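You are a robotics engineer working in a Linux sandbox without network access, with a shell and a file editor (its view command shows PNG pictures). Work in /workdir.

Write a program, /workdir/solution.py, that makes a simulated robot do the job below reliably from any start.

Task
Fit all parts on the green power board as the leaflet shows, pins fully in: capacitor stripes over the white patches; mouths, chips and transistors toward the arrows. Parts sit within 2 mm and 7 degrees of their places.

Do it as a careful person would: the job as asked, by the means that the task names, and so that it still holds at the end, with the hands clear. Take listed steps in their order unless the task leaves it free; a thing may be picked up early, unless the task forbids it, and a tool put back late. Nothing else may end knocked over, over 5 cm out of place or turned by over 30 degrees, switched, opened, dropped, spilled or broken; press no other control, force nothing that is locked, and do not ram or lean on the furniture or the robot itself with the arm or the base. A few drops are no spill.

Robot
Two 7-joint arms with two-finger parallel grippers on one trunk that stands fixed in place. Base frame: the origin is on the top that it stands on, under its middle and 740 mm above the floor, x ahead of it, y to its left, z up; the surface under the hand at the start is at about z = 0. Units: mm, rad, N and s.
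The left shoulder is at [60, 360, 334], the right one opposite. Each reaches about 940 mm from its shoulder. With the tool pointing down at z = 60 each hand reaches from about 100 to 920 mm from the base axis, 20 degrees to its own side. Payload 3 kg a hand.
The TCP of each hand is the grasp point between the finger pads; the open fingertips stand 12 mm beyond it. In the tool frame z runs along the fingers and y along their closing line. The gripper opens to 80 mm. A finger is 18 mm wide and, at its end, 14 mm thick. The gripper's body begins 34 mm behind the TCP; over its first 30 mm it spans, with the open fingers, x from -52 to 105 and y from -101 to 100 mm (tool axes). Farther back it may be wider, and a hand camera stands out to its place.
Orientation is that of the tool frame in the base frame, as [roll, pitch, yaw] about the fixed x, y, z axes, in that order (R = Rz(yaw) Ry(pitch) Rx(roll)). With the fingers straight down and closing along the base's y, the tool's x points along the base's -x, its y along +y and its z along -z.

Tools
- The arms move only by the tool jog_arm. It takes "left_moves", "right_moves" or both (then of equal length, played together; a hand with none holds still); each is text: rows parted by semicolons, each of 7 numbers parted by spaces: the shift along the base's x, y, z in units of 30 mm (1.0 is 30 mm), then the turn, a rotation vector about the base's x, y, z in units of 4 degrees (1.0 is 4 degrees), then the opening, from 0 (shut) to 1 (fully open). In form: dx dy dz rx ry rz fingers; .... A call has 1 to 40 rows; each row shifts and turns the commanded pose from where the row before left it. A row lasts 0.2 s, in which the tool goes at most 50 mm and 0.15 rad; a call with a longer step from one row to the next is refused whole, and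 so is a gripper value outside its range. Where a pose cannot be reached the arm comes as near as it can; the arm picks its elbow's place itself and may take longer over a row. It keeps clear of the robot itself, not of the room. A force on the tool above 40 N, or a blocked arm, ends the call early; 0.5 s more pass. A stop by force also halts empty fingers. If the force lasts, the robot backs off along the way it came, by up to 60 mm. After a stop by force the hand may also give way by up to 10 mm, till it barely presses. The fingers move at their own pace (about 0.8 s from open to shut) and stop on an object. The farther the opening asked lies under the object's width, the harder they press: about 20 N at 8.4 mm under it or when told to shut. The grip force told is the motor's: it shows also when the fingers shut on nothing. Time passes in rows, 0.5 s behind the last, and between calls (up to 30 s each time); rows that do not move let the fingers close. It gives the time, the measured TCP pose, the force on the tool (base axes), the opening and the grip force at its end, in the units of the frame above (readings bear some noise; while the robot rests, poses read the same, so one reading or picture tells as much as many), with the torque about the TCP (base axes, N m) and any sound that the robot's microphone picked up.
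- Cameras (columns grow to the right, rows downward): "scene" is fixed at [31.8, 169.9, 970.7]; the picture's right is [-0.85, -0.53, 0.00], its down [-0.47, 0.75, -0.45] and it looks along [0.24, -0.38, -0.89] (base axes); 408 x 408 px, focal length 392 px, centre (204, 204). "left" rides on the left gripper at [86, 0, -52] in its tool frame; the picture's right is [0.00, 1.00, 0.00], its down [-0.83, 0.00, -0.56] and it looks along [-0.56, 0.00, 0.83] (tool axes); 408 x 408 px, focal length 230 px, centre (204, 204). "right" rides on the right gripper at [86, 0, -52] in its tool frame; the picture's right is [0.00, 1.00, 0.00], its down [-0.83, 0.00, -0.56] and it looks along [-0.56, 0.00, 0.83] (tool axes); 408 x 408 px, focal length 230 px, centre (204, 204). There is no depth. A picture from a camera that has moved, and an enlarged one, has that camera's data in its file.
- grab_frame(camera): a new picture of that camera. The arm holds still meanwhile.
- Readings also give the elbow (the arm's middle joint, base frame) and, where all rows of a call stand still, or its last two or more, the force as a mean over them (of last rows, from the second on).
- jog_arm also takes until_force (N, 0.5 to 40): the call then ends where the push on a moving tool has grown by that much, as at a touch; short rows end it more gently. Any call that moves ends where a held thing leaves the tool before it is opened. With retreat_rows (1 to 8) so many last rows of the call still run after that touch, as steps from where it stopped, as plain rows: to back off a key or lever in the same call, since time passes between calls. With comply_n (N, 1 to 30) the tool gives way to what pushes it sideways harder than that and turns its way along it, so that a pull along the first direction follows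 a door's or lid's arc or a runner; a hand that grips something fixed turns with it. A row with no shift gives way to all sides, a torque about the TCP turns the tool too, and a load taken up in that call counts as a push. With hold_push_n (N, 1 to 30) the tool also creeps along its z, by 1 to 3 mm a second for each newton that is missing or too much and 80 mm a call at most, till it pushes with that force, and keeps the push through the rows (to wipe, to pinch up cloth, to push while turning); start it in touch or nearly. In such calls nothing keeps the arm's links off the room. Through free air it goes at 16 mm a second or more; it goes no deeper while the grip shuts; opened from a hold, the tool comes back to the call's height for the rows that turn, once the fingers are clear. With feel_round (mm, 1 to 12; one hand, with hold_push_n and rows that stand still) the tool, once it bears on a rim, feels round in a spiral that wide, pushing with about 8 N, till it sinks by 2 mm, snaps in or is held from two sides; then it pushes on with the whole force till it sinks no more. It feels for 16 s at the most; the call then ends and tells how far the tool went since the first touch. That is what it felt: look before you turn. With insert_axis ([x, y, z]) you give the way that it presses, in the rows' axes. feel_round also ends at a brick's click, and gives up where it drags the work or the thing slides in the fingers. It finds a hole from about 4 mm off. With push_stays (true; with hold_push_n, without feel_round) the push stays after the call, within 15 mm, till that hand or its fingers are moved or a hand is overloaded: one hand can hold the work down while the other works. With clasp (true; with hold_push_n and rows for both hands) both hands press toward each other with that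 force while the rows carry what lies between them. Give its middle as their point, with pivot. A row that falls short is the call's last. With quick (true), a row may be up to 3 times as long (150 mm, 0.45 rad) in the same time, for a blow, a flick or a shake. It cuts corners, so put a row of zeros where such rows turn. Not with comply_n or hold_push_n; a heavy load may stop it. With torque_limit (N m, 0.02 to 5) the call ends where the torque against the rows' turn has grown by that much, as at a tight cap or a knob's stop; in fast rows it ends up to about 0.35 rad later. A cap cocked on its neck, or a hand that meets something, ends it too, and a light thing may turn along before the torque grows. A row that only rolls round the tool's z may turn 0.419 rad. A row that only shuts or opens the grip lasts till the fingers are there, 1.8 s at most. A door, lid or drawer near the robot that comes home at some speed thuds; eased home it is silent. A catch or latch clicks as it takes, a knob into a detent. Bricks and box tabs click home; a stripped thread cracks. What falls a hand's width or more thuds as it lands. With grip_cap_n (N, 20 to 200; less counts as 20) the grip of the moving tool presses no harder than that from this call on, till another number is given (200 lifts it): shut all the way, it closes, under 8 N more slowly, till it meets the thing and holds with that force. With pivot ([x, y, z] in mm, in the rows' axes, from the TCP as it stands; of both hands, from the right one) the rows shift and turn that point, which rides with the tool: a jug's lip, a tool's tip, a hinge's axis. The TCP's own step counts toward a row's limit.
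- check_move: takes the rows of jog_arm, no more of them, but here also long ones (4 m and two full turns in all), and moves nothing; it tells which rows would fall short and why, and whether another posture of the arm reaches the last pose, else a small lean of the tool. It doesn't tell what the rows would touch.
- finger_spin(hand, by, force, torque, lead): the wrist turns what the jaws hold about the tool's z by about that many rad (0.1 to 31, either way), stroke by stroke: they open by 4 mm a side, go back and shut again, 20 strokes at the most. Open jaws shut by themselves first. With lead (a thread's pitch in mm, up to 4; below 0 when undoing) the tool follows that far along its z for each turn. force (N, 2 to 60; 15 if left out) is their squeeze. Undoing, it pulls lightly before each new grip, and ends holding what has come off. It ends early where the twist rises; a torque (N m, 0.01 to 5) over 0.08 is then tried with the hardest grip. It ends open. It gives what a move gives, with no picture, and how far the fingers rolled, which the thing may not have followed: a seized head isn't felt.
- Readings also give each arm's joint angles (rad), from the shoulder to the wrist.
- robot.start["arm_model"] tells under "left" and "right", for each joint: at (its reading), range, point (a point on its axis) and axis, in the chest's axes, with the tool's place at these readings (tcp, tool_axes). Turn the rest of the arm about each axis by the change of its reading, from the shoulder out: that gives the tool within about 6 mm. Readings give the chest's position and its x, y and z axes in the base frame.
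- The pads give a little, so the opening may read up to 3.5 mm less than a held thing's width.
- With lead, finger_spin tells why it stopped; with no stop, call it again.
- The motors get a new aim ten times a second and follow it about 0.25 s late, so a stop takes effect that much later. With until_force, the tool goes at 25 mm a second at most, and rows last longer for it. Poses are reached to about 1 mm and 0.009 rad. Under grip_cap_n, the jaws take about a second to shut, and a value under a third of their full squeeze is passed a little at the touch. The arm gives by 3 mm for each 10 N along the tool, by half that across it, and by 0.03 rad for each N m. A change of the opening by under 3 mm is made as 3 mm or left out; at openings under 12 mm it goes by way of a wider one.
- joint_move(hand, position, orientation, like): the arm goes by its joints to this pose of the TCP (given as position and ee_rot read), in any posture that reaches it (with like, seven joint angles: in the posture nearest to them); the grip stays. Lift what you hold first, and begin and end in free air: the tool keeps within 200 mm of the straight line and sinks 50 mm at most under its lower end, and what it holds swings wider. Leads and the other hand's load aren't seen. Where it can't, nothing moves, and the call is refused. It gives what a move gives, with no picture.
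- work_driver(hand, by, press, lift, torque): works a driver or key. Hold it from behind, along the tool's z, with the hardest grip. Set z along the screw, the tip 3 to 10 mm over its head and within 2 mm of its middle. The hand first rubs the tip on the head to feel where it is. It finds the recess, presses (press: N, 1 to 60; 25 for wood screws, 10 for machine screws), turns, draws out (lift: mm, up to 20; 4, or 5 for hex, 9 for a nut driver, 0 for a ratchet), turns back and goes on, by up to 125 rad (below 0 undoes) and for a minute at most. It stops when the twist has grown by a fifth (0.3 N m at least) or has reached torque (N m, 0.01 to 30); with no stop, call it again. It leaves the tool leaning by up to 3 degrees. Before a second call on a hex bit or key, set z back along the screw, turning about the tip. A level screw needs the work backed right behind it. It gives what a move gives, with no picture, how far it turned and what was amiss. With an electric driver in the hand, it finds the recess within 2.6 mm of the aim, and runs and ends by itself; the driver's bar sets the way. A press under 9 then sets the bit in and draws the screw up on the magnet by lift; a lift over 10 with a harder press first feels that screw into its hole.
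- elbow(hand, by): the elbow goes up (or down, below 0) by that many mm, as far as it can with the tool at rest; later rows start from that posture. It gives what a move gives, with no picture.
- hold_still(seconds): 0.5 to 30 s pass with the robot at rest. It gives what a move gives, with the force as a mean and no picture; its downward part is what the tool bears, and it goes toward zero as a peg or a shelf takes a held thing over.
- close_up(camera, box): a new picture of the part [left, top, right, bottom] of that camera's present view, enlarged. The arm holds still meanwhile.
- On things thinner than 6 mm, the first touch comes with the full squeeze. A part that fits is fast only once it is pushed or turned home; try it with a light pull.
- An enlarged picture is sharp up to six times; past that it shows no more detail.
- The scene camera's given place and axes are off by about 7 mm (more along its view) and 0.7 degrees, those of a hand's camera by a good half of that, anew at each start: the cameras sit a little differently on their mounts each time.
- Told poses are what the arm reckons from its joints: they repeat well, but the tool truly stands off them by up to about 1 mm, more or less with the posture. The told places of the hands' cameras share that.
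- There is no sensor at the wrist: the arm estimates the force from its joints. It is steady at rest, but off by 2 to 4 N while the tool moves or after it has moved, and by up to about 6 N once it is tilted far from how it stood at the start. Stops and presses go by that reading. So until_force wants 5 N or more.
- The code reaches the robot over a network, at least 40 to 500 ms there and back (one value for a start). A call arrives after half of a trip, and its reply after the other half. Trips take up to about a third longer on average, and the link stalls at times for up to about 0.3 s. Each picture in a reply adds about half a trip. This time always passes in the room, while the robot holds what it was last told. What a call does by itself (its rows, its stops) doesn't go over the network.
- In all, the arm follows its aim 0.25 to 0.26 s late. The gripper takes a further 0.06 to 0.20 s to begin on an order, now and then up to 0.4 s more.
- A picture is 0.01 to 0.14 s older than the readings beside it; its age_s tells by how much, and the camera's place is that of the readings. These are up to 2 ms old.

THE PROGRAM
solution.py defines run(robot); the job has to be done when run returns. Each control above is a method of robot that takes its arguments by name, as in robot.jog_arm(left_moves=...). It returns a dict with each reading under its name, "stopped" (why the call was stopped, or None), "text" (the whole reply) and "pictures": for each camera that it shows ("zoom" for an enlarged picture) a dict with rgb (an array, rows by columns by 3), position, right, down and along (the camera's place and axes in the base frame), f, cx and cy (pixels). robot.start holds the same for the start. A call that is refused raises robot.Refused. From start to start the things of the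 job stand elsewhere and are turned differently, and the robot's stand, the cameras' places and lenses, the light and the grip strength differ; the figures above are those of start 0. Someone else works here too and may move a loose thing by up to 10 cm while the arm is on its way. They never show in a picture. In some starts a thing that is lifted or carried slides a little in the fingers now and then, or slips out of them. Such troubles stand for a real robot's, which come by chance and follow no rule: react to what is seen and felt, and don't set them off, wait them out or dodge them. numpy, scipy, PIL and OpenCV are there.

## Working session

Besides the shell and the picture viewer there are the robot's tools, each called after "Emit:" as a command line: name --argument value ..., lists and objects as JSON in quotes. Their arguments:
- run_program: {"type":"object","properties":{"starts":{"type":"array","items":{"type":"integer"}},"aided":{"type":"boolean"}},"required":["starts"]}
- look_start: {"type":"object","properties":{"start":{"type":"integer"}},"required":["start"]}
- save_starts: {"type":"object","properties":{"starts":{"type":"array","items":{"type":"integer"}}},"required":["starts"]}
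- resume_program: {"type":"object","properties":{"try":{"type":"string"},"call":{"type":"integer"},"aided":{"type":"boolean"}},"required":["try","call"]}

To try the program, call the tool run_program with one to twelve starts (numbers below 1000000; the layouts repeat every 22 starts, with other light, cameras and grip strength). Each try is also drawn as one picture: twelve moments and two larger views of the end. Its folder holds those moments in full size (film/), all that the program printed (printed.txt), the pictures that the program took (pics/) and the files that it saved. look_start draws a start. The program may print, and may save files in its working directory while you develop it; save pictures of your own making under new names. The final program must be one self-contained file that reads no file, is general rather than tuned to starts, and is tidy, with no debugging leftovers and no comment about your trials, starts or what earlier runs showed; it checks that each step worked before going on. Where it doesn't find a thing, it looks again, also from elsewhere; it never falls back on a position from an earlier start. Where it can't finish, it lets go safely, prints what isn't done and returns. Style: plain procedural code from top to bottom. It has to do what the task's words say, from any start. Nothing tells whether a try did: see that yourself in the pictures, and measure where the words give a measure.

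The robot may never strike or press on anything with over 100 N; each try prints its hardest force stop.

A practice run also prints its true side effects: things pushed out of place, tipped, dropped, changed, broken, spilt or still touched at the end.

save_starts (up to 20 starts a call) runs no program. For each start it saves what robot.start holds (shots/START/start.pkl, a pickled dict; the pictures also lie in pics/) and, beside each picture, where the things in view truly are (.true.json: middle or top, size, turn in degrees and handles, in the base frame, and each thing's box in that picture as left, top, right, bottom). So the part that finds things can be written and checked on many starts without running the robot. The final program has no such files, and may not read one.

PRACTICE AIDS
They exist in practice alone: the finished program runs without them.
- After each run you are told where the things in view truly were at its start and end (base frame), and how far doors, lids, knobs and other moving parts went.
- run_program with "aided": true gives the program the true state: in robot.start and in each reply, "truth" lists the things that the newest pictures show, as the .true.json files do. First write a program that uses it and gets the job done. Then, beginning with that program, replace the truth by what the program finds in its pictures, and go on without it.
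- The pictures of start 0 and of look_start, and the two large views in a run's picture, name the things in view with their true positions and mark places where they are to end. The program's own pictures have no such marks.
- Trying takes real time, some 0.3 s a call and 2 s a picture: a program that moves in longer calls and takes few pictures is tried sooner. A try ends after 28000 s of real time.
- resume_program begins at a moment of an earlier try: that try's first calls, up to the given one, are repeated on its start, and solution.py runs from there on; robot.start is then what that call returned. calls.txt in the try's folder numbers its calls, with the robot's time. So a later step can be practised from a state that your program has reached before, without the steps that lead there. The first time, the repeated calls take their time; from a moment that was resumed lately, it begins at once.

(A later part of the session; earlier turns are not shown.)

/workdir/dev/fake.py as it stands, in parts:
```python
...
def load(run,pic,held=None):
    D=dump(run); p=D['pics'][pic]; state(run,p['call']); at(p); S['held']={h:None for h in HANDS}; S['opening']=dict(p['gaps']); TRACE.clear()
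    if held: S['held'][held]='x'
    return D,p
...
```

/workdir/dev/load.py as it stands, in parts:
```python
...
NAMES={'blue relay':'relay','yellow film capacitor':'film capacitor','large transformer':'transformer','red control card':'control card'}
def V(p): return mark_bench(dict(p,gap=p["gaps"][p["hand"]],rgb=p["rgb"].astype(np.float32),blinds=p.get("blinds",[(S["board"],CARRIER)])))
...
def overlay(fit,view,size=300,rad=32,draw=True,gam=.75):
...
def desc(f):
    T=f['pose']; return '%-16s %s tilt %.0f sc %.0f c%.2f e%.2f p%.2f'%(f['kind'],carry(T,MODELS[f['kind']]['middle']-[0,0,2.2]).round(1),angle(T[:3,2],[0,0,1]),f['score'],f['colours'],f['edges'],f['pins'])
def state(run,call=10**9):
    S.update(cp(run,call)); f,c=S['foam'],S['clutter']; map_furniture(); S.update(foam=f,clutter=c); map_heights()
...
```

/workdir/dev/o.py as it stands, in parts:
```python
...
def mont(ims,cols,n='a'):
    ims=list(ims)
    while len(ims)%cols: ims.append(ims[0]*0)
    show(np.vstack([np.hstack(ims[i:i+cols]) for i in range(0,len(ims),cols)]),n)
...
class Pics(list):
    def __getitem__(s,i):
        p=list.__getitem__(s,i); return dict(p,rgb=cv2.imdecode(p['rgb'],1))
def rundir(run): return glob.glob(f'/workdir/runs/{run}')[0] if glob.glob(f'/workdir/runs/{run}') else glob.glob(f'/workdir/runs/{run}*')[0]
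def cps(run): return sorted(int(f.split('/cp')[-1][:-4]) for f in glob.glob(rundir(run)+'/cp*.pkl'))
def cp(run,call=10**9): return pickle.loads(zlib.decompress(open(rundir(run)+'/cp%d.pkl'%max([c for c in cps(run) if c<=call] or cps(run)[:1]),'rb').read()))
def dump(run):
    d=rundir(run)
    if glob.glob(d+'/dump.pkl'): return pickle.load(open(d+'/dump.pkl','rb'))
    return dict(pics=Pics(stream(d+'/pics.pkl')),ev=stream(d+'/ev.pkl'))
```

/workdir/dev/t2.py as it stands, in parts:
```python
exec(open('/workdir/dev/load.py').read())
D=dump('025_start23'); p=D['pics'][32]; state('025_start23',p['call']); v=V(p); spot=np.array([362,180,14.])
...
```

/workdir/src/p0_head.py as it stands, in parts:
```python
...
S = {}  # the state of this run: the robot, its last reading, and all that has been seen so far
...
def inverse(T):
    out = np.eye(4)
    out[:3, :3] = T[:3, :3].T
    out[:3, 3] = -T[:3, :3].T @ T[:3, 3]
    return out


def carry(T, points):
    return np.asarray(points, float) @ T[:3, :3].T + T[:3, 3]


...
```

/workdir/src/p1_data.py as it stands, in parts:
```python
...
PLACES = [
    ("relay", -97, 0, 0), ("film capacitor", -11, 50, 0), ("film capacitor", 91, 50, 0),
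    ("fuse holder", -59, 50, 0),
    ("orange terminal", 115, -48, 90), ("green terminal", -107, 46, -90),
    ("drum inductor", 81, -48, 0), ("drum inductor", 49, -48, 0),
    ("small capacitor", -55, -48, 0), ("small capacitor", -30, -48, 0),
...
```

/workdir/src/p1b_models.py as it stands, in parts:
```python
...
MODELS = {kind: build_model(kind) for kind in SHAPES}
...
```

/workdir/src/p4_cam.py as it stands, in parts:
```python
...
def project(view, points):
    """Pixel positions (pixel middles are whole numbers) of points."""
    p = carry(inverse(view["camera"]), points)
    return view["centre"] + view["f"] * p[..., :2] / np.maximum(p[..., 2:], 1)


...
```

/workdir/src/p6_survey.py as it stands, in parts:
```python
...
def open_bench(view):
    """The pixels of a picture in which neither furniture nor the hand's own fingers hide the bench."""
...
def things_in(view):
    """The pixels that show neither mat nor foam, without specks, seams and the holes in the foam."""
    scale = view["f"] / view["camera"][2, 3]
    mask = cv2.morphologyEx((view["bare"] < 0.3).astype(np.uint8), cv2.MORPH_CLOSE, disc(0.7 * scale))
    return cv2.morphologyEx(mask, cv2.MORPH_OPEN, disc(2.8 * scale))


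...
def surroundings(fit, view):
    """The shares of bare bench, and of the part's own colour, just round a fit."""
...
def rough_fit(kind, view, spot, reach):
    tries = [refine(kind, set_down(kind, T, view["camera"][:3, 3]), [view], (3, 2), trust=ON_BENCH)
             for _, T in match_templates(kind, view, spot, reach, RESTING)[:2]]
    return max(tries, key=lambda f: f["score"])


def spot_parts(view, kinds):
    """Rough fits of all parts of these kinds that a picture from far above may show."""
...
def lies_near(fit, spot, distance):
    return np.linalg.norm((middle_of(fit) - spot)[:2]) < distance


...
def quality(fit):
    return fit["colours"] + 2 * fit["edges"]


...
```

Emit:
run_program --starts '[11,12,13,14,15,16,17,18,19,20,21]' --aided true

```text
start 11: the program ran to its end; ended at 224 s after 81 calls; force stops 0; side effects: none; picture: runs/027_start11/film.png
truly, at the start (base frame, mm): fuse holder middle [513.0, -512.0, 6.0], turned 73.0 degrees; yellow film capacitor middle [165.0, 134.0, 6.0], turned -86.0 degrees; yellow film capacitor middle [147.0, -250.0, 6.0], turned -40.0 degrees; blue relay middle [499.0, -124.0, 13.0], turned -145.0 degrees; green terminal middle [93.0, 108.0, 7.0], turned 54.0 degrees; orange terminal middle [196.0, -351.0, 7.0], turned -100.0 degrees; drum inductor middle [223.0, -374.0, 9.0], turned 50.0 degrees; drum inductor middle [445.0, -373.0, 9.0], turned 110.0 degrees; small capacitor middle [422.0, -643.0, 8.0], turned 0.0 degrees; small capacitor middle [464.0, -181.0, 8.0], turned 114.0 degrees; small capacitor middle [413.0, -115.0, 8.0], turned -122.0 degrees; small capacitor middle [199.0, -112.0, 8.0], turned 66.0 degrees; ring choke middle [176.0, -182.0, 17.0], turned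 -43.0 degrees; red control card middle [582.0, -463.0, 4.0], turned 94.0 degrees; large capacitor middle [137.0, -127.0, 13.0], turned 175.0 degrees; large capacitor middle [474.0, -382.0, 13.0], turned 166.0 degrees
truly, at the end (base frame, mm): fuse holder middle [513.0, -512.0, 6.0], turned 73.0 degrees; yellow film capacitor middle [165.0, 134.0, 6.0], turned -86.0 degrees; yellow film capacitor middle [147.0, -250.0, 6.0], turned -40.0 degrees; blue relay middle [499.0, -124.0, 13.0], turned -145.0 degrees; green terminal middle [93.0, 108.0, 7.0], turned 54.0 degrees; orange terminal middle [196.0, -351.0, 7.0], turned -100.0 degrees; drum inductor middle [223.0, -374.0, 9.0], turned 50.0 degrees; drum inductor middle [445.0, -373.0, 9.0], turned 110.0 degrees; small capacitor middle [422.0, -643.0, 8.0], turned 0.0 degrees; small capacitor middle [464.0, -181.0, 8.0], turned 114.0 degrees; small capacitor middle [413.0, -115.0, 8.0], turned -122.0 degrees; small capacitor middle [199.0, -112.0, 8.0], turned 66.0 degrees; ring choke middle [176.0, -182.0, 17.0], turned -43.0 degrees; red control card middle [582.0, -463.0, 4.0], turned 94.0 degrees; large capacitor middle [137.0, -127.0, 13.0], turned 175.0 degrees; large capacitor middle [474.0, -382.0, 13.0], turned 166.0 degrees
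17 680 118

start 12: the program ran to its end; ended at 232 s after 77 calls; force stops 0; side effects: none; picture: runs/027_start12/film.png
truly, at the start (base frame, mm): fuse holder middle [399.0, -208.0, 6.0], turned -172.0 degrees; yellow film capacitor middle [398.0, 128.0, 6.0], turned 3.0 degrees; yellow film capacitor middle [450.0, 17.0, 6.0], turned 100.0 degrees; blue relay middle [189.0, 125.0, 13.0], turned 30.0 degrees; green terminal middle [203.0, 265.0, 7.0], turned -149.0 degrees; orange terminal middle [223.0, -87.0, 7.0], turned -114.0 degrees; drum inductor middle [513.0, -292.0, 9.0], turned -164.0 degrees; drum inductor middle [79.0, -232.0, 9.0], turned 53.0 degrees; small capacitor middle [457.0, -131.0, 8.0], turned -14.0 degrees; small capacitor middle [314.0, 122.0, 8.0], turned -177.0 degrees; small capacitor middle [498.0, 332.0, 8.0], turned -154.0 degrees; small capacitor middle [426.0, 91.0, 8.0], turned 27.0 degrees; ring choke middle [504.0, 52.0, 17.0], turned 34.0 degrees; large transformer middle [187.0, -205.0, 18.0], turned -96.0 degrees; red control card middle [215.0, 31.0, 4.0], turned -157.0 degrees; large capacitor middle [570.0, 262.0, 13.0], turned 55.0 degrees
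truly, at the end (base frame, mm): fuse holder middle [399.0, -208.0, 6.0], turned -172.0 degrees; yellow film capacitor middle [398.0, 128.0, 6.0], turned 3.0 degrees; yellow film capacitor middle [450.0, 17.0, 6.0], turned 100.0 degrees; blue relay middle [189.0, 125.0, 13.0], turned 30.0 degrees; green terminal middle [203.0, 265.0, 7.0], turned -149.0 degrees; orange terminal middle [223.0, -87.0, 7.0], turned -114.0 degrees; drum inductor middle [513.0, -292.0, 9.0], turned -164.0 degrees; drum inductor middle [79.0, -232.0, 9.0], turned 53.0 degrees; small capacitor middle [457.0, -131.0, 8.0], turned -14.0 degrees; small capacitor middle [314.0, 122.0, 8.0], turned -177.0 degrees; small capacitor middle [498.0, 332.0, 8.0], turned -154.0 degrees; small capacitor middle [426.0, 91.0, 8.0], turned 27.0 degrees; ring choke middle [504.0, 52.0, 17.0], turned 34.0 degrees; large transformer middle [187.0, -205.0, 18.0], turned -96.0 degrees; red control card middle [215.0, 31.0, 4.0], turned -157.0 degrees; large capacitor middle [570.0, 262.0, 13.0], turned 55.0 degrees
16 667 116

start 13: the program ran to its end; ended at 220 s after 80 calls; force stops 0; side effects: none; picture: runs/027_start13/film.png
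truly, at the start (base frame, mm): fuse holder middle [477.0, -59.0, 6.0], turned -129.0 degrees; yellow film capacitor middle [173.0, -3.0, 6.0], turned 73.0 degrees; yellow film capacitor middle [148.0, 228.0, 6.0], turned 16.0 degrees; blue relay middle [96.0, 27.0, 13.0], turned -147.0 degrees; green terminal middle [266.0, 170.0, 16.0], turned -68.0 degrees; orange terminal middle [425.0, -475.0, 7.0], turned 113.0 degrees; drum inductor middle [503.0, -164.0, 9.0], turned -173.0 degrees; drum inductor middle [523.0, -335.0, 9.0], turned -27.0 degrees; small capacitor middle [419.0, -28.0, 8.0], turned 141.0 degrees; small capacitor middle [457.0, 114.0, 8.0], turned -148.0 degrees; small capacitor middle [63.0, 136.0, 8.0], turned -171.0 degrees; small capacitor middle [149.0, -60.0, 8.0], turned -124.0 degrees; ring choke middle [516.0, -83.0, 17.0], turned -114.0 degrees; large transformer middle [260.0, -207.0, 20.0], turned 152.0 degrees; red control card middle [338.0, -201.0, 7.0], turned -17.0 degrees; large capacitor middle [439.0, 43.0, 13.0], turned -149.0 degrees
truly, at the end (base frame, mm): fuse holder middle [477.0, -59.0, 6.0], turned -129.0 degrees; green terminal middle [266.0, 170.0, 16.0], turned -68.0 degrees; orange terminal middle [425.0, -475.0, 7.0], turned 113.0 degrees; drum inductor middle [503.0, -164.0, 9.0], turned -173.0 degrees; drum inductor middle [523.0, -335.0, 9.0], turned -27.0 degrees; small capacitor middle [419.0, -28.0, 8.0], turned 141.0 degrees; small capacitor middle [457.0, 114.0, 8.0], turned -148.0 degrees; ring choke middle [516.0, -83.0, 17.0], turned -114.0 degrees; large transformer middle [260.0, -207.0, 20.0], turned 152.0 degrees; red control card middle [338.0, -201.0, 7.0], turned -17.0 degrees; large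 capacitor middle [439.0, 43.0, 13.0], turned -149.0 degrees; large capacitor middle [57.0, -172.0, 13.0], turned 101.0 degrees; heat sink middle [592.0, 225.0, 7.0], turned -97.0 degrees; heat sink middle [226.0, -355.0, 13.0], turned 73.0 degrees; pink parts carrier middle [355.0, -323.0, 4.0], turned -90.0 degrees
17 667 120

start 14: the program ran to its end; ended at 229 s after 89 calls; force stops 0; side effects: none; picture: runs/027_start14/film.png
truly, at the start (base frame, mm): fuse holder middle [242.0, -715.0, 6.0], turned -131.0 degrees; yellow film capacitor middle [120.0, -154.0, 6.0], turned 25.0 degrees; yellow film capacitor middle [515.0, -243.0, 6.0], turned 46.0 degrees; blue relay middle [165.0, -101.0, 13.0], turned -91.0 degrees; green terminal middle [457.0, -105.0, 7.0], turned 177.0 degrees; orange terminal middle [346.0, -407.0, 7.0], turned 89.0 degrees; drum inductor middle [318.0, -426.0, 17.0], turned 180.0 degrees; drum inductor middle [430.0, -386.0, 9.0], turned -40.0 degrees; small capacitor middle [430.0, -258.0, 8.0], turned -150.0 degrees; small capacitor middle [470.0, -59.0, 8.0], turned 178.0 degrees; small capacitor middle [151.0, -182.0, 8.0], turned 5.0 degrees; small capacitor middle [436.0, -164.0, 8.0], turned -128.0 degrees; ring choke middle [473.0, -180.0, 17.0], turned -144.0 degrees; large transformer middle [451.0, -636.0, 21.0], turned 30.0 degrees; large capacitor middle [73.0, -112.0, 13.0], turned -60.0 degrees; large capacitor middle [516.0, -584.0, 12.0], turned 83.0 degrees
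truly, at the end (base frame, mm): fuse holder middle [242.0, -715.0, 6.0], turned -131.0 degrees; yellow film capacitor middle [120.0, -154.0, 6.0], turned 25.0 degrees; yellow film capacitor middle [515.0, -243.0, 6.0], turned 46.0 degrees; blue relay middle [165.0, -101.0, 13.0], turned -91.0 degrees; green terminal middle [457.0, -105.0, 7.0], turned 177.0 degrees; orange terminal middle [346.0, -407.0, 7.0], turned 89.0 degrees; drum inductor middle [318.0, -426.0, 17.0], turned 180.0 degrees; drum inductor middle [430.0, -386.0, 9.0], turned -40.0 degrees; small capacitor middle [430.0, -258.0, 8.0], turned -150.0 degrees; small capacitor middle [470.0, -59.0, 8.0], turned 178.0 degrees; small capacitor middle [151.0, -182.0, 8.0], turned 5.0 degrees; small capacitor middle [436.0, -164.0, 8.0], turned -128.0 degrees; ring choke middle [473.0, -180.0, 17.0], turned -144.0 degrees; large transformer middle [451.0, -636.0, 21.0], turned 30.0 degrees; large capacitor middle [73.0, -112.0, 13.0], turned -60.0 degrees; large capacitor middle [516.0, -584.0, 12.0], turned 83.0 degrees
19 672 120

start 15: the program ran to its end; ended at 215 s after 76 calls; force stops 0; side effects: none; picture: runs/027_start15/film.png
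truly, at the start (base frame, mm): fuse holder middle [450.0, -87.0, 6.0], turned 164.0 degrees; yellow film capacitor middle [529.0, 186.0, 6.0], turned -120.0 degrees; yellow film capacitor middle [513.0, -123.0, 6.0], turned -115.0 degrees; blue relay middle [307.0, 364.0, 13.0], turned -148.0 degrees; green terminal middle [511.0, 128.0, 7.0], turned -33.0 degrees; orange terminal middle [387.0, -472.0, 7.0], turned 143.0 degrees; drum inductor middle [409.0, -491.0, 9.0], turned 61.0 degrees; drum inductor middle [423.0, -46.0, 9.0], turned -148.0 degrees; small capacitor middle [140.0, -135.0, 8.0], turned -133.0 degrees; small capacitor middle [132.0, 31.0, 8.0], turned 144.0 degrees; small capacitor middle [522.0, 47.0, 8.0], turned 55.0 degrees; small capacitor middle [340.0, 415.0, 8.0], turned -104.0 degrees; ring choke middle [503.0, -8.0, 17.0], turned 175.0 degrees; large transformer middle [526.0, -283.0, 18.0], turned 43.0 degrees; red control card middle [193.0, -379.0, 4.0], turned 93.0 degrees; large capacitor middle [201.0, 302.0, 12.0], turned -85.0 degrees
truly, at the end (base frame, mm): yellow film capacitor middle [529.0, 186.0, 6.0], turned -120.0 degrees; blue relay middle [307.0, 364.0, 13.0], turned -148.0 degrees; green terminal middle [511.0, 128.0, 7.0], turned -33.0 degrees; small capacitor middle [140.0, -135.0, 8.0], turned -133.0 degrees; small capacitor middle [132.0, 31.0, 8.0], turned 144.0 degrees; small capacitor middle [522.0, 47.0, 8.0], turned 55.0 degrees; small capacitor middle [340.0, 415.0, 8.0], turned -104.0 degrees; ring choke middle [503.0, -8.0, 17.0], turned 175.0 degrees; large capacitor middle [201.0, 302.0, 12.0], turned -85.0 degrees; heat sink middle [625.0, -307.0, 7.0], turned 144.0 degrees; pink parts carrier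 middle [355.0, 243.0, 4.0], turned -90.0 degrees; charger board middle [280.0, 415.0, 9.0], turned -89.0 degrees; white cover middle [279.0, 486.0, 7.0], turned -92.0 degrees; charger board middle [419.0, 413.0, 9.0], turned -89.0 degrees; parts bin middle [650.0, 370.0, 63.0], turned -88.0 degrees
14 664 115

start 16: the program ran to its end; ended at 229 s after 84 calls; force stops 0; side effects: none; picture: runs/027_start16/film.png
truly, at the start (base frame, mm): fuse holder middle [257.0, -155.0, 14.0], turned 99.0 degrees; yellow film capacitor middle [165.0, 157.0, 6.0], turned 121.0 degrees; yellow film capacitor middle [213.0, 382.0, 14.0], turned 102.0 degrees; blue relay middle [527.0, 43.0, 13.0], turned 179.0 degrees; green terminal middle [487.0, 160.0, 7.0], turned 153.0 degrees; orange terminal middle [143.0, 6.0, 7.0], turned 179.0 degrees; drum inductor middle [129.0, -64.0, 9.0], turned 142.0 degrees; drum inductor middle [442.0, 98.0, 9.0], turned -117.0 degrees; small capacitor middle [431.0, -45.0, 8.0], turned 148.0 degrees; small capacitor middle [193.0, 200.0, 8.0], turned -101.0 degrees; small capacitor middle [462.0, 214.0, 8.0], turned 128.0 degrees; small capacitor middle [302.0, 320.0, 18.0], turned 0.0 degrees; ring choke middle [529.0, 94.0, 17.0], turned -75.0 degrees; large transformer middle [427.0, -355.0, 18.0], turned -82.0 degrees; red control card middle [516.0, -80.0, 4.0], turned 129.0 degrees; large capacitor middle [144.0, 112.0, 13.0], turned 6.0 degrees
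truly, at the end (base frame, mm): fuse holder middle [257.0, -155.0, 14.0], turned 99.0 degrees; yellow film capacitor middle [165.0, 157.0, 6.0], turned 121.0 degrees; yellow film capacitor middle [213.0, 382.0, 14.0], turned 102.0 degrees; blue relay middle [527.0, 43.0, 13.0], turned 179.0 degrees; green terminal middle [487.0, 160.0, 7.0], turned 153.0 degrees; orange terminal middle [143.0, 6.0, 7.0], turned 179.0 degrees; drum inductor middle [129.0, -64.0, 9.0], turned 142.0 degrees; drum inductor middle [442.0, 98.0, 9.0], turned -117.0 degrees; small capacitor middle [431.0, -45.0, 8.0], turned 148.0 degrees; small capacitor middle [193.0, 200.0, 8.0], turned -101.0 degrees; small capacitor middle [462.0, 214.0, 8.0], turned 128.0 degrees; small capacitor middle [302.0, 320.0, 18.0], turned 0.0 degrees; ring choke middle [529.0, 94.0, 17.0], turned -75.0 degrees; large transformer middle [427.0, -355.0, 18.0], turned -82.0 degrees; red control card middle [516.0, -80.0, 4.0], turned 129.0 degrees; large capacitor middle [144.0, 112.0, 13.0], turned 6.0 degrees
16 672 122

start 17: the program ran to its end; ended at 233 s after 80 calls; force stops 0; side effects: none; picture: runs/027_start17/film.png
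truly, at the start (base frame, mm): fuse holder middle [456.0, -86.0, 6.0], turned 6.0 degrees; yellow film capacitor middle [469.0, 199.0, 6.0], turned 117.0 degrees; yellow film capacitor middle [556.0, 344.0, 6.0], turned 57.0 degrees; blue relay middle [611.0, 325.0, 13.0], turned 79.0 degrees; green terminal middle [466.0, 127.0, 7.0], turned 71.0 degrees; orange terminal middle [505.0, -12.0, 7.0], turned -129.0 degrees; drum inductor middle [444.0, 13.0, 9.0], turned -140.0 degrees; small capacitor middle [529.0, 212.0, 8.0], turned -158.0 degrees; small capacitor middle [468.0, -58.0, 8.0], turned -29.0 degrees; small capacitor middle [262.0, 207.0, 15.0], turned -59.0 degrees; large transformer middle [106.0, -48.0, 18.0], turned -127.0 degrees; red control card middle [554.0, -189.0, 4.0], turned -77.0 degrees; large capacitor middle [376.0, 217.0, 13.0], turned 75.0 degrees; large capacitor middle [501.0, -80.0, 13.0], turned 115.0 degrees; heat sink middle [531.0, 260.0, 7.0], turned -46.0 degrees; heat sink middle [472.0, 47.0, 7.0], turned -85.0 degrees
truly, at the end (base frame, mm): fuse holder middle [456.0, -86.0, 6.0], turned 6.0 degrees; yellow film capacitor middle [469.0, 199.0, 6.0], turned 117.0 degrees; yellow film capacitor middle [556.0, 344.0, 6.0], turned 57.0 degrees; blue relay middle [611.0, 325.0, 13.0], turned 79.0 degrees; green terminal middle [466.0, 127.0, 7.0], turned 71.0 degrees; orange terminal middle [505.0, -12.0, 7.0], turned -129.0 degrees; drum inductor middle [444.0, 13.0, 9.0], turned -140.0 degrees; small capacitor middle [529.0, 212.0, 8.0], turned -158.0 degrees; small capacitor middle [468.0, -58.0, 8.0], turned -29.0 degrees; small capacitor middle [262.0, 207.0, 15.0], turned -59.0 degrees; red control card middle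 [554.0, -189.0, 4.0], turned -77.0 degrees; large capacitor middle [376.0, 217.0, 13.0], turned 75.0 degrees; large capacitor middle [501.0, -80.0, 13.0], turned 115.0 degrees; heat sink middle [531.0, 260.0, 7.0], turned -46.0 degrees; heat sink middle [472.0, 47.0, 7.0], turned -85.0 degrees; parts bin middle [650.0, 470.0, 63.0], turned -88.0 degrees
18 666 120

start 18: the program ran to its end; ended at 227 s after 85 calls; force stops 0; side effects: none; picture: runs/027_start18/film.png
truly, at the start (base frame, mm): fuse holder middle [104.0, -248.0, 6.0], turned 150.0 degrees; yellow film capacitor middle [575.0, 251.0, 6.0], turned 119.0 degrees; yellow film capacitor middle [485.0, 149.0, 6.0], turned 38.0 degrees; blue relay middle [431.0, 23.0, 13.0], turned -162.0 degrees; green terminal middle [493.0, 39.0, 7.0], turned -111.0 degrees; orange terminal middle [280.0, -207.0, 7.0], turned -9.0 degrees; drum inductor middle [514.0, -258.0, 9.0], turned 63.0 degrees; drum inductor middle [219.0, -469.0, 9.0], turned 107.0 degrees; small capacitor middle [487.0, -172.0, 8.0], turned 124.0 degrees; small capacitor middle [485.0, 116.0, 8.0], turned 147.0 degrees; small capacitor middle [197.0, 42.0, 8.0], turned -96.0 degrees; small capacitor middle [503.0, 190.0, 8.0], turned -161.0 degrees; ring choke middle [225.0, 144.0, 20.0], turned 29.0 degrees; large transformer middle [446.0, -159.0, 18.0], turned -79.0 degrees; red control card middle [238.0, -196.0, 20.0], turned 68.0 degrees; large capacitor middle [360.0, 125.0, 12.0], turned -179.0 degrees
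truly, at the end (base frame, mm): fuse holder middle [104.0, -248.0, 6.0], turned 150.0 degrees; yellow film capacitor middle [575.0, 251.0, 6.0], turned 119.0 degrees; yellow film capacitor middle [485.0, 149.0, 6.0], turned 38.0 degrees; blue relay middle [431.0, 23.0, 13.0], turned -162.0 degrees; green terminal middle [493.0, 39.0, 7.0], turned -111.0 degrees; orange terminal middle [280.0, -207.0, 7.0], turned -9.0 degrees; drum inductor middle [514.0, -258.0, 9.0], turned 63.0 degrees; drum inductor middle [219.0, -469.0, 9.0], turned 107.0 degrees; small capacitor middle [487.0, -172.0, 8.0], turned 124.0 degrees; small capacitor middle [485.0, 116.0, 8.0], turned 147.0 degrees; small capacitor middle [197.0, 42.0, 8.0], turned -96.0 degrees; small capacitor middle [503.0, 190.0, 8.0], turned -161.0 degrees; large transformer middle [446.0, -159.0, 18.0], turned -79.0 degrees; red control card middle [238.0, -196.0, 20.0], turned 68.0 degrees; large capacitor middle [409.0, -67.0, 19.0], turned -33.0 degrees; heat sink middle [508.0, -88.0, 7.0], turned 118.0 degrees
17 664 121

start 19: the program ran to its end; ended at 223 s after 88 calls; force stops 0; side effects: none; picture: runs/027_start19/film.png
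truly, at the start (base frame, mm): fuse holder middle [482.0, -225.0, 6.0], turned 26.0 degrees; yellow film capacitor middle [381.0, -51.0, 6.0], turned 111.0 degrees; yellow film capacitor middle [460.0, -159.0, 6.0], turned -108.0 degrees; blue relay middle [549.0, 0.0, 13.0], turned 106.0 degrees; green terminal middle [77.0, 171.0, 7.0], turned 67.0 degrees; drum inductor middle [466.0, -251.0, 9.0], turned 11.0 degrees; small capacitor middle [480.0, -334.0, 8.0], turned 27.0 degrees; small capacitor middle [381.0, -216.0, 8.0], turned -82.0 degrees; small capacitor middle [487.0, 13.0, 8.0], turned -59.0 degrees; small capacitor middle [231.0, 232.0, 8.0], turned 132.0 degrees; ring choke middle [117.0, -107.0, 17.0], turned -172.0 degrees; large transformer middle [41.0, -194.0, 18.0], turned 129.0 degrees; red control card middle [140.0, -216.0, 4.0], turned 19.0 degrees; large capacitor middle [162.0, -69.0, 13.0], turned 53.0 degrees; large capacitor middle [396.0, -598.0, 13.0], turned 126.0 degrees; heat sink middle [110.0, 86.0, 7.0], turned 123.0 degrees
truly, at the end (base frame, mm): fuse holder middle [482.0, -225.0, 6.0], turned 26.0 degrees; yellow film capacitor middle [381.0, -51.0, 6.0], turned 111.0 degrees; yellow film capacitor middle [460.0, -159.0, 6.0], turned -108.0 degrees; blue relay middle [549.0, 0.0, 13.0], turned 106.0 degrees; green terminal middle [77.0, 171.0, 7.0], turned 67.0 degrees; drum inductor middle [466.0, -251.0, 9.0], turned 11.0 degrees; small capacitor middle [480.0, -334.0, 8.0], turned 27.0 degrees; small capacitor middle [487.0, 13.0, 8.0], turned -59.0 degrees; small capacitor middle [231.0, 232.0, 8.0], turned 132.0 degrees; ring choke middle [117.0, -107.0, 17.0], turned -172.0 degrees; large transformer middle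 [41.0, -194.0, 18.0], turned 129.0 degrees; red control card middle [140.0, -216.0, 4.0], turned 19.0 degrees; large capacitor middle [162.0, -69.0, 13.0], turned 53.0 degrees; heat sink middle [110.0, 86.0, 7.0], turned 123.0 degrees; charger board middle [231.0, 265.0, 9.0], turned -89.0 degrees; white cover middle [229.0, 336.0, 7.0], turned -92.0 degrees
14 669 117

start 20: the program ran to its end; ended at 233 s after 76 calls; force stops 0; side effects: none; picture: runs/027_start20/film.png
truly, at the start (base frame, mm): fuse holder middle [440.0, -29.0, 6.0], turned 65.0 degrees; yellow film capacitor middle [444.0, -85.0, 6.0], turned 154.0 degrees; yellow film capacitor middle [144.0, 252.0, 6.0], turned -171.0 degrees; blue relay middle [531.0, 71.0, 13.0], turned 95.0 degrees; green terminal middle [539.0, 231.0, 7.0], turned -147.0 degrees; orange terminal middle [144.0, -125.0, 7.0], turned -108.0 degrees; drum inductor middle [530.0, -341.0, 9.0], turned 102.0 degrees; drum inductor middle [300.0, -444.0, 9.0], turned -79.0 degrees; small capacitor middle [158.0, -166.0, 8.0], turned -117.0 degrees; small capacitor middle [218.0, 351.0, 8.0], turned -22.0 degrees; small capacitor middle [531.0, 20.0, 8.0], turned 92.0 degrees; small capacitor middle [171.0, 196.0, 8.0], turned 125.0 degrees; ring choke middle [179.0, 78.0, 17.0], turned -24.0 degrees; large transformer middle [427.0, -190.0, 18.0], turned 30.0 degrees; red control card middle [437.0, 81.0, 4.0], turned -169.0 degrees; large capacitor middle [264.0, 329.0, 24.0], turned -93.0 degrees
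truly, at the end (base frame, mm): fuse holder middle [440.0, -29.0, 6.0], turned 65.0 degrees; yellow film capacitor middle [444.0, -85.0, 6.0], turned 154.0 degrees; yellow film capacitor middle [144.0, 252.0, 6.0], turned -171.0 degrees; blue relay middle [531.0, 71.0, 13.0], turned 95.0 degrees; green terminal middle [539.0, 231.0, 7.0], turned -147.0 degrees; drum inductor middle [530.0, -341.0, 9.0], turned 102.0 degrees; drum inductor middle [300.0, -444.0, 9.0], turned -79.0 degrees; small capacitor middle [218.0, 351.0, 8.0], turned -22.0 degrees; small capacitor middle [531.0, 20.0, 8.0], turned 92.0 degrees; small capacitor middle [171.0, 196.0, 8.0], turned 125.0 degrees; ring choke middle [179.0, 78.0, 17.0], turned -24.0 degrees; large transformer middle [427.0, -190.0, 18.0], turned 30.0 degrees; red control card middle [437.0, 81.0, 4.0], turned -169.0 degrees; large capacitor middle [264.0, 329.0, 24.0], turned -93.0 degrees; large capacitor middle [526.0, -189.0, 13.0], turned -163.0 degrees; heat sink middle [502.0, -47.0, 7.0], turned 161.0 degrees
13 664 108

start 21: the program ran to its end; ended at 240 s after 84 calls; force stops 0; side effects: none; picture: runs/027_start21/film.png
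truly, at the start (base frame, mm): fuse holder middle [475.0, -284.0, 6.0], turned 162.0 degrees; yellow film capacitor middle [451.0, 16.0, 6.0], turned -149.0 degrees; yellow film capacitor middle [336.0, 357.0, 7.0], turned -152.0 degrees; blue relay middle [404.0, 84.0, 13.0], turned -127.0 degrees; green terminal middle [405.0, 9.0, 7.0], turned -106.0 degrees; orange terminal middle [134.0, -61.0, 7.0], turned 55.0 degrees; drum inductor middle [448.0, -167.0, 9.0], turned -110.0 degrees; drum inductor middle [449.0, -131.0, 9.0], turned -89.0 degrees; small capacitor middle [368.0, -51.0, 8.0], turned 134.0 degrees; small capacitor middle [312.0, 443.0, 8.0], turned -56.0 degrees; small capacitor middle [482.0, 242.0, 8.0], turned -30.0 degrees; small capacitor middle [71.0, 148.0, 8.0], turned 169.0 degrees; ring choke middle [105.0, 58.0, 17.0], turned 87.0 degrees; large transformer middle [455.0, -46.0, 18.0], turned 53.0 degrees; red control card middle [394.0, -453.0, 4.0], turned -114.0 degrees; large capacitor middle [-30.0, 126.0, 13.0], turned 98.0 degrees
truly, at the end (base frame, mm): fuse holder middle [475.0, -284.0, 6.0], turned 162.0 degrees; yellow film capacitor middle [451.0, 16.0, 6.0], turned -149.0 degrees; yellow film capacitor middle [336.0, 357.0, 7.0], turned -152.0 degrees; blue relay middle [404.0, 84.0, 13.0], turned -127.0 degrees; green terminal middle [405.0, 9.0, 7.0], turned -106.0 degrees; orange terminal middle [134.0, -61.0, 7.0], turned 55.0 degrees; drum inductor middle [448.0, -167.0, 9.0], turned -110.0 degrees; drum inductor middle [449.0, -131.0, 9.0], turned -89.0 degrees; small capacitor middle [368.0, -51.0, 8.0], turned 134.0 degrees; small capacitor middle [482.0, 242.0, 8.0], turned -30.0 degrees; small capacitor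 middle [71.0, 148.0, 8.0], turned 169.0 degrees; ring choke middle [105.0, 58.0, 17.0], turned 87.0 degrees; large transformer middle [455.0, -46.0, 18.0], turned 53.0 degrees; red control card middle [394.0, -453.0, 4.0], turned -114.0 degrees; large capacitor middle [-30.0, 126.0, 13.0], turned 98.0 degrees; large capacitor middle [153.0, -263.0, 13.0], turned -133.0 degrees
17 670 121
```

```bash
cd /workdir; for d in runs/025_*; do echo $d $(tail -n 3 $d/printed.txt | tr '\n' ' ' | tail -c 90) $(tail -1 $d/log.txt | cut -c1-12) $(( $(stat -c %Y $d/log.txt) - $(stat -c %Y $d/$(ls -tr $d | grep cp | head -1)) )); done; grep -h "examine.*None\|travel\|REFUSED\|STOP\|park\|look " runs/027_*/log.txt | cut -c1-170 | head -60
```

```text
runs/025_start22 fitted: part 19 of the leaflet, a heat sink. missing [3, 4, 6, 7, 8, 12, 17, 18] cpu 4121 4937 11893 24270
runs/025_start23 5916 12118 27776
runs/025_start24 heat sink. Not fitted: part 19 of the leaflet, a heat sink. missing [16, 17, 18] cpu 1698 4217 8326 E 14450
runs/025_start25 Not fitted: part 17 of the leaflet, a large capacitor. missing [16] cpu 1058 2344 4296 E 8225
runs/025_start26 0 to 1 missing [0, 1, 2, 3, 4, 5, 6, 7, 8, 9, 10, 11, 12, 13, 14, 15, 16, 17, 18] cpu 16 28 58 E 0
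runs/025_start27 0 to 1 missing [0, 1, 2, 3, 4, 5, 6, 7, 8, 9, 10, 11, 12, 13, 14, 15, 16, 17, 18] cpu 4 22 49 E 0
runs/025_start28 missing [] cpu 479 2081 3584 E 7192
runs/025_start29 at sink. Not fitted: part 19 of the leaflet, a heat sink. missing [4, 5, 17, 18] cpu 2180 4921 10916 18864
runs/025_start30 ed: part 17 of the leaflet, a large capacitor. missing [6, 8, 9, 10, 11, 12, 16] cpu 2015 2901 6012 E 11548
runs/025_start31 terminal. Not fitted: part 12 of the leaflet, a small capacitor. missing [4, 11] cpu 958 2259 5256 E 10154
runs/025_start32 0 to 1 missing [0, 1, 2, 3, 4, 5, 6, 7, 8, 9, 10, 11, 12, 13, 14, 15, 16, 17, 18] cpu 20 36 79 E 0
  82  221  examine <heat si 310 580 6 t91 s10 c0.93 e0.37 p0.00> -> None  p34-34 
  84  229  examine <heat si 249 658 6 t90 s56 c0.99 e0.34 p0.00> -> None  p35-35 
  73  190  examine <large c 585 176 12 t90 s13 c0.93 e0.32 p0.00> -> None T:d231 dz0 t90 p29-29 cpu8
  82  199  examine <control 139 -218 4 t93 s386 c0.83 e0.51 p0.78> -> None T:d3 dz0 t97 p30-30 
  67  180  examine <heat si 260 480 6 t92 s37 c0.99 e0.35 p0.00> -> None  p27-27 
```

```bash
cd /workdir && cat > dev/cov0.py <<'EOF'
exec(open('/workdir/dev/load.py').read())
import json
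RUNS={n:'027_start%d'%n for n in range(11,22)}
RUNS.update({n:'025_start%d'%(n+22) for n in (0,1,2,3,6,7,8,9)})
for n in (4,5,10):
    c=[d for d in sorted(glob.glob('/workdir/runs/*_start%d'%n)) if glob.glob(d+'/cp*.pkl') and glob.glob(d+'/ev.pkl')]
    if c: RUNS[n]=c[-1].split('/')[-1]
out={}
for n,run in sorted(RUNS.items()):
    D=dump(run); st=cp(run,0)
    truth={}
    for f in glob.glob('/workdir/shots/%d/pics/*.true.json'%n):
        J=json.load(open(f)); J=J if isinstance(J,list) else J.get('things',J)
        for x in J:
            if 'centre' in x and NAMES.get(x['name'],x['name']) in MODELS: truth[(x['name'],tuple(np.round(np.array(x['centre'][:2])/3)))]=x
    for i in range(len(D['pics'])):
        p=list.__getitem__(D['pics'],i)
        if p['call']>cps(run)[0]: break
        for x in p['truth'] or []:
            if 'centre' in x and NAMES.get(x['name'],x['name']) in MODELS and not any(y['name']==x['name'] and np.linalg.norm(np.subtract(x['centre'],y['centre']))<8 for y in truth.values()): truth[(x['name'],tuple(np.round(np.array(x['centre'][:2])/3)))]=x
    ex=[e[2][0][0] for e in D['ev'] if e[0]=='examine' and e[2]]; parts=[]; notes=[]
    for x in truth.values():
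        k=NAMES.get(x['name'],x['name']); c=np.array(x['centre'])
        a=[f for f in ex if f['kind']==k and lies_near(f,c,6)]; b=[f for f in st['seen'] if f['kind']==k and lies_near(f,c,9)]
        if not b: notes.append('UNSEEN %s %s'%(k,c))
        else:
            rank=[f is b[0] for f in st['seen'] if f['kind']==k].index(True)
            if rank>=[p[0] for p in PLACES].count(k): notes.append('rank%d %s %s q%.2f'%(rank,k,c,quality(b[0])))
        if a or b: parts.append(dict(kind=k,pose=(a or b)[0]['pose'],exact=bool(a),truth=x))
    print(n,run,len(truth),len(parts),notes)
    out[n]=dict(run=run,parts=parts)
pickle.dump(out,open('/workdir/dev/layouts.pkl','wb'))
EOF
python3 dev/cov0.py
```

```text
0 025_start22 17 16 ['rank2 large capacitor [520. -97.  12.] q1.17', 'UNSEEN control card [ 119. -459.    4.]']
1 025_start23 18 18 ['UNSEEN small capacitor [640. 230.   8.]', 'rank2 large capacitor [187. 154.  12.] q0.87']
2 025_start24 16 16 ['UNSEEN drum inductor [ 460. -145.    9.]']
3 025_start25 19 19 []
4 024_start4 17 16 ['UNSEEN fuse holder [ 265. -494.   15.]', 'UNSEEN large capacitor [267.  11.  20.]']
5 024_start5 17 17 ['UNSEEN green terminal [ 276. -229.   16.]']
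6 025_start28 17 17 ['rank1 green terminal [ 106. -118.    7.] q1.58', 'rank1 orange terminal [ 534. -386.    7.] q1.19']
7 025_start29 18 18 []
8 025_start30 17 17 []
9 025_start31 18 18 []
10 024_start10 17 17 ['UNSEEN relay [381. -60.  16.]']
11 027_start11 17 17 []
12 027_start12 16 16 ['rank1 fuse holder [ 399. -208.    6.] q1.41', 'rank5 large capacitor [570. 262.  13.] q1.08']
13 027_start13 16 16 ['rank2 drum inductor [ 523. -335.    9.] q1.38']
14 027_start14 17 17 []
15 027_start15 16 15 ['UNSEEN small capacitor [340. 415.   8.]']
16 027_start16 16 16 ['rank4 small capacitor [302. 320.  18.] q0.47']
17 027_start17 19 19 ['rank2 heat sink [531. 260.   7.] q1.40']
18 027_start18 16 16 []
19 027_start19 18 17 ['rank1 fuse holder [ 482. -225.    6.] q1.43', 'UNSEEN relay [549.   0.  13.]', 'rank2 heat sink [110.  86.   7.] q1.65']
20 027_start20 16 16 []
21 027_start21 16 16 []
```

```bash
cd /workdir && cat > dev/t2.py <<'EOF'
exec(open('/workdir/dev/load.py').read())
ims=[]
for run,k,c in (('027_start15','small capacitor',[340,415,8]),('027_start19','relay',[549,0,13]),('025_start24','drum inductor',[460,-145,9]),('025_start22','control card',[119,-459,4]),('025_start23','small capacitor',[640,230,8]),('027_start16','small capacitor',[302,320,18]),('027_start12','large capacitor',[570,262,13]),('027_start19','control card',[140,-216,4])):
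    D=dump(run); state(run,0); c=np.array(c,float); n=0
    for i in range(len(D['pics'])):
        p=D['pics'][i]
        if p['tag']!='scan' or p['call']>cps(run)[0]: continue
        px=project(p,c)
        if (px>10).all() and (px<398).all():
            v=V(p); f=rough_fit(k,v,c,8); F=[g for g in spot_parts(v,[k]) if lies_near(g,c,12)]
            print(run,i,desc(f),'open',open_bench(v)[int(px[1]),int(px[0])],'thing',things_in(v)[int(px[1]),int(px[0])],'sur',np.round(surroundings(f,v),2),len(F))
            ims.append(overlay(f,v,200,60,False)); cv2.putText(ims[-1],'%s %d'%(run[-2:],i),(2,12),0,.42,(255,255,0))
mont(ims,6)
EOF
python3 dev/t2.py
```

```text
027_start15 11 small capacitor  [338.2 414.4   8.1] tilt 94 sc 96 c0.74 e0.20 p0.30 open True thing 1 sur [0.78 0.  ] 0
027_start19 12 relay            [547.5  -0.3  13. ] tilt 1 sc 153 c0.68 e0.61 p0.00 open False thing 1 sur [1. 0.] 0
025_start24 12 drum inductor    [ 463.6 -143.8    8.4] tilt 90 sc 93 c0.64 e0.48 p0.05 open True thing 1 sur [0.76 0.  ] 0
025_start24 15 drum inductor    [ 459.5 -144.4    8.5] tilt 90 sc 82 c0.64 e0.46 p0.00 open True thing 1 sur [0.81 0.  ] 0
025_start22 14 control card     [ 112.5 -463.2   18.7] tilt 180 sc 22 c0.56 e0.13 p0.01 open True thing 1 sur [0.61 0.  ] 0
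027_start16 13 small capacitor  [301.4 319.3  18.7] tilt 1 sc 8 c0.14 e0.17 p0.00 open True thing 1 sur [0.99 0.  ] 1
027_start12 11 large capacitor  [570.6 263.6  12.2] tilt 88 sc 158 c0.47 e0.31 p0.00 open True thing 1 sur [0.67 0.01] 1
027_start19 13 control card     [ 139.7 -216.7    4.4] tilt 97 sc 258 c0.71 e0.40 p0.08 open True thing 1 sur [1. 0.] 1
027_start19 14 control card     [ 138.6 -216.4    4.2] tilt 93 sc 385 c0.83 e0.52 p0.77 open True thing 1 sur [1. 0.] 1
```

View /workdir/v/a.png

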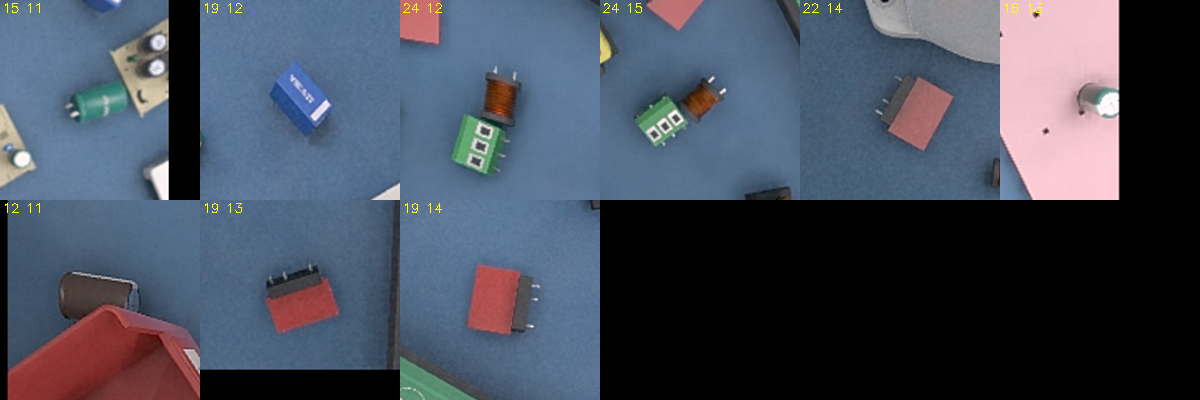

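```bash
cd /workdir && cat > dev/t2.py <<'EOF'
exec(open('/workdir/dev/load.py').read())
ims=[]
for run,i in (('027_start19',12),('027_start19',15),('025_start22',14)):
    D=dump(run); state(run,0); p=D['pics'][i]; v=V(p); print(S['board'][:2,3],np.degrees(np.arctan2(S['board'][1,0],S['board'][0,0])),p['camera'][:3,3],p['gaps'],carry(inverse(S['board']),[549,0,0]))
    ims.append(v['rgb']*(0.5+0.5*open_bench(v)[...,None]))
    if i==14: print(v['rgb'][tuple(project(v,np.array([119,-459,4])).astype(int)[::-1])])
mont(ims,3)
EOF
python3 dev/t2.py
```

```text
[ 269.97 -186.92] -90.07182321704083 [419.25 -57.89 400.51] {'left': 80.1, 'right': 80.1} [-187.27  278.8     0.  ]
[ 269.97 -186.92] -90.07182321704083 [ 419.74 -317.21  399.35] {'left': 80.1, 'right': 80.1} [-187.27  278.8     0.  ]
[ 320.2  -336.79] -89.9807407706036 [ 159.88 -467.6   399.58] {'left': 80.0, 'right': 80.0} [-336.71  228.92    0.  ]
[133.  75.  75.]
```

View /workdir/v/a.png

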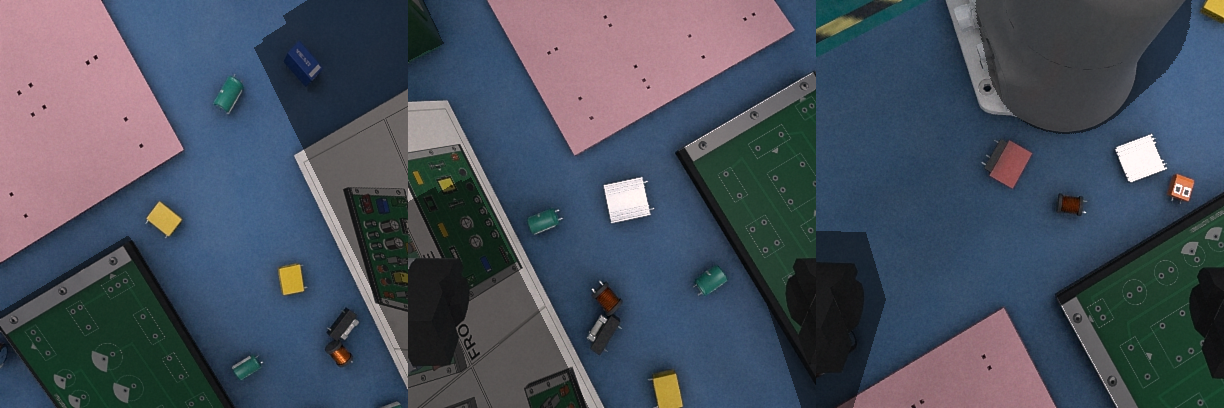

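```bash
cd /workdir && python3 - <<'EOF'
exec(open('/workdir/dev/load.py').read())
import json
L=pickle.load(open('/workdir/dev/layouts.pkl','rb'))
for n in range(22):
    run=L[n]['run']; D=dump(run); B=cp(run,0)['board']; things={}
    items=[]
    for f in glob.glob('/workdir/shots/%d/pics/*.true.json'%n):
        J=json.load(open(f)); items+=J if isinstance(J,list) else J.get('things',J)
    for i in range(min(40,len(D['pics']))): items+=list.__getitem__(D['pics'],i)['truth'] or []
    for x in items:
        if NAMES.get(x['name'],x['name']) not in MODELS and ('centre' in x or 'top' in x):
            p=carry(inverse(B),x.get('centre',x.get('top'))); things[(x['name'],round(p[0]/40))]=(p[:2].round().astype(int).tolist(),x.get('yaw'))
    if n==19: print({k[0] for k in things})
    print(n,B[:2,3].round(),round(np.degrees(np.arctan2(B[1,0],B[0,0]))),' '.join('%s%s'%(k[0].split()[-1][:5],v[0]) for k,v in sorted(things.items()) if any(w in k[0] for w in ('bin','leaf','stand','sheet','lamp'))))
EOF
```

```text
0 [ 320. -337.] -90 
1 [320. -37.] -90 
2 [ 320. -136.] -90 
3 [ 320. -237.] -90 leafl[3, 349] bin[-407, 330] bin[423, 329]
4 [ 320. -137.] -90 
5 [ 320. -537.] -90 
6 [ 320. -237.] -90 
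7 [ 319. -136.] -90 
8 [ 321. -237.] -90 
9 [320.  63.] -90 
10 [ 320. -237.] -90 
11 [ 320. -237.] -90 
12 [320. -38.] -90 
13 [320. -37.] -90 
14 [ 321. -237.] -90 
15 [320. -37.] -90 
16 [320.  63.] -91 
17 [319.  63.] -90 
18 [320. -38.] -90 
set()
19 [ 270. -187.] -90 
20 [320. -36.] -90 
21 [271. -37.] -90 
```

```bash
cd /workdir && ls shots | tr '\n' ' '; ls shots/19/pics; head -c 900 shots/19/pics/*scene.true.json; python3 - <<'EOF'
exec(open('/workdir/dev/load.py').read())
ims=[cv2.imread(glob.glob('/workdir/shots/%d/pics/*scene.png'%n)[0])[...,::-1] for n in (19,21,3,16,5,20)]
mont(ims,3)
EOF
```

```text
0 1 10 11 12 13 14 15 16 17 18 19 2 20 21 3 4 5 6 7 8 9 000_left.json
000_left.png
000_left.true.json
000_right.json
000_right.png
000_right.true.json
000_scene.json
000_scene.png
000_scene.true.json
{"time_s": 0.0, "things": [{"name": "fuse holder", "centre": [482.0, -225.0, 6.0], "size": [32.0, 12.0, 22.0], "yaw": 26.0, "tilt": 90, "foot_top_z": [0.0, 12.0], "box": [183, 115, 194, 124]}, {"name": "yellow film capacitor", "centre": [381.0, -51.0, 6.0], "size": [26.0, 11.0, 24.0], "yaw": 111.0, "tilt": 90, "foot_top_z": [0.0, 11.0], "box": [156, 168, 167, 179]}, {"name": "yellow film capacitor", "centre": [460.0, -159.0, 6.0], "size": [26.0, 11.0, 24.0], "yaw": -108.0, "tilt": 90, "foot_top_z": [0.0, 11.0], "box": [171, 132, 181, 141]}, {"name": "blue relay", "centre": [549.0, 0.0, 13.0], "size": [29.0, 13.0, 26.0], "yaw": 106.0, "tilt": 0, "foot_top_z": [0.0, 26.0], "box": [112, 135, 122, 147]}, {"name": "green terminal", "centre": [77.0, 171.0, 7.0], "size": [24.0, 13.0, 24.0], "yaw": 67.0, "tilt": 90, "foot_top_z": [0.0, 13.0], "box": [153, 295, 163, 304]}, {"name": "drum inductor
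```

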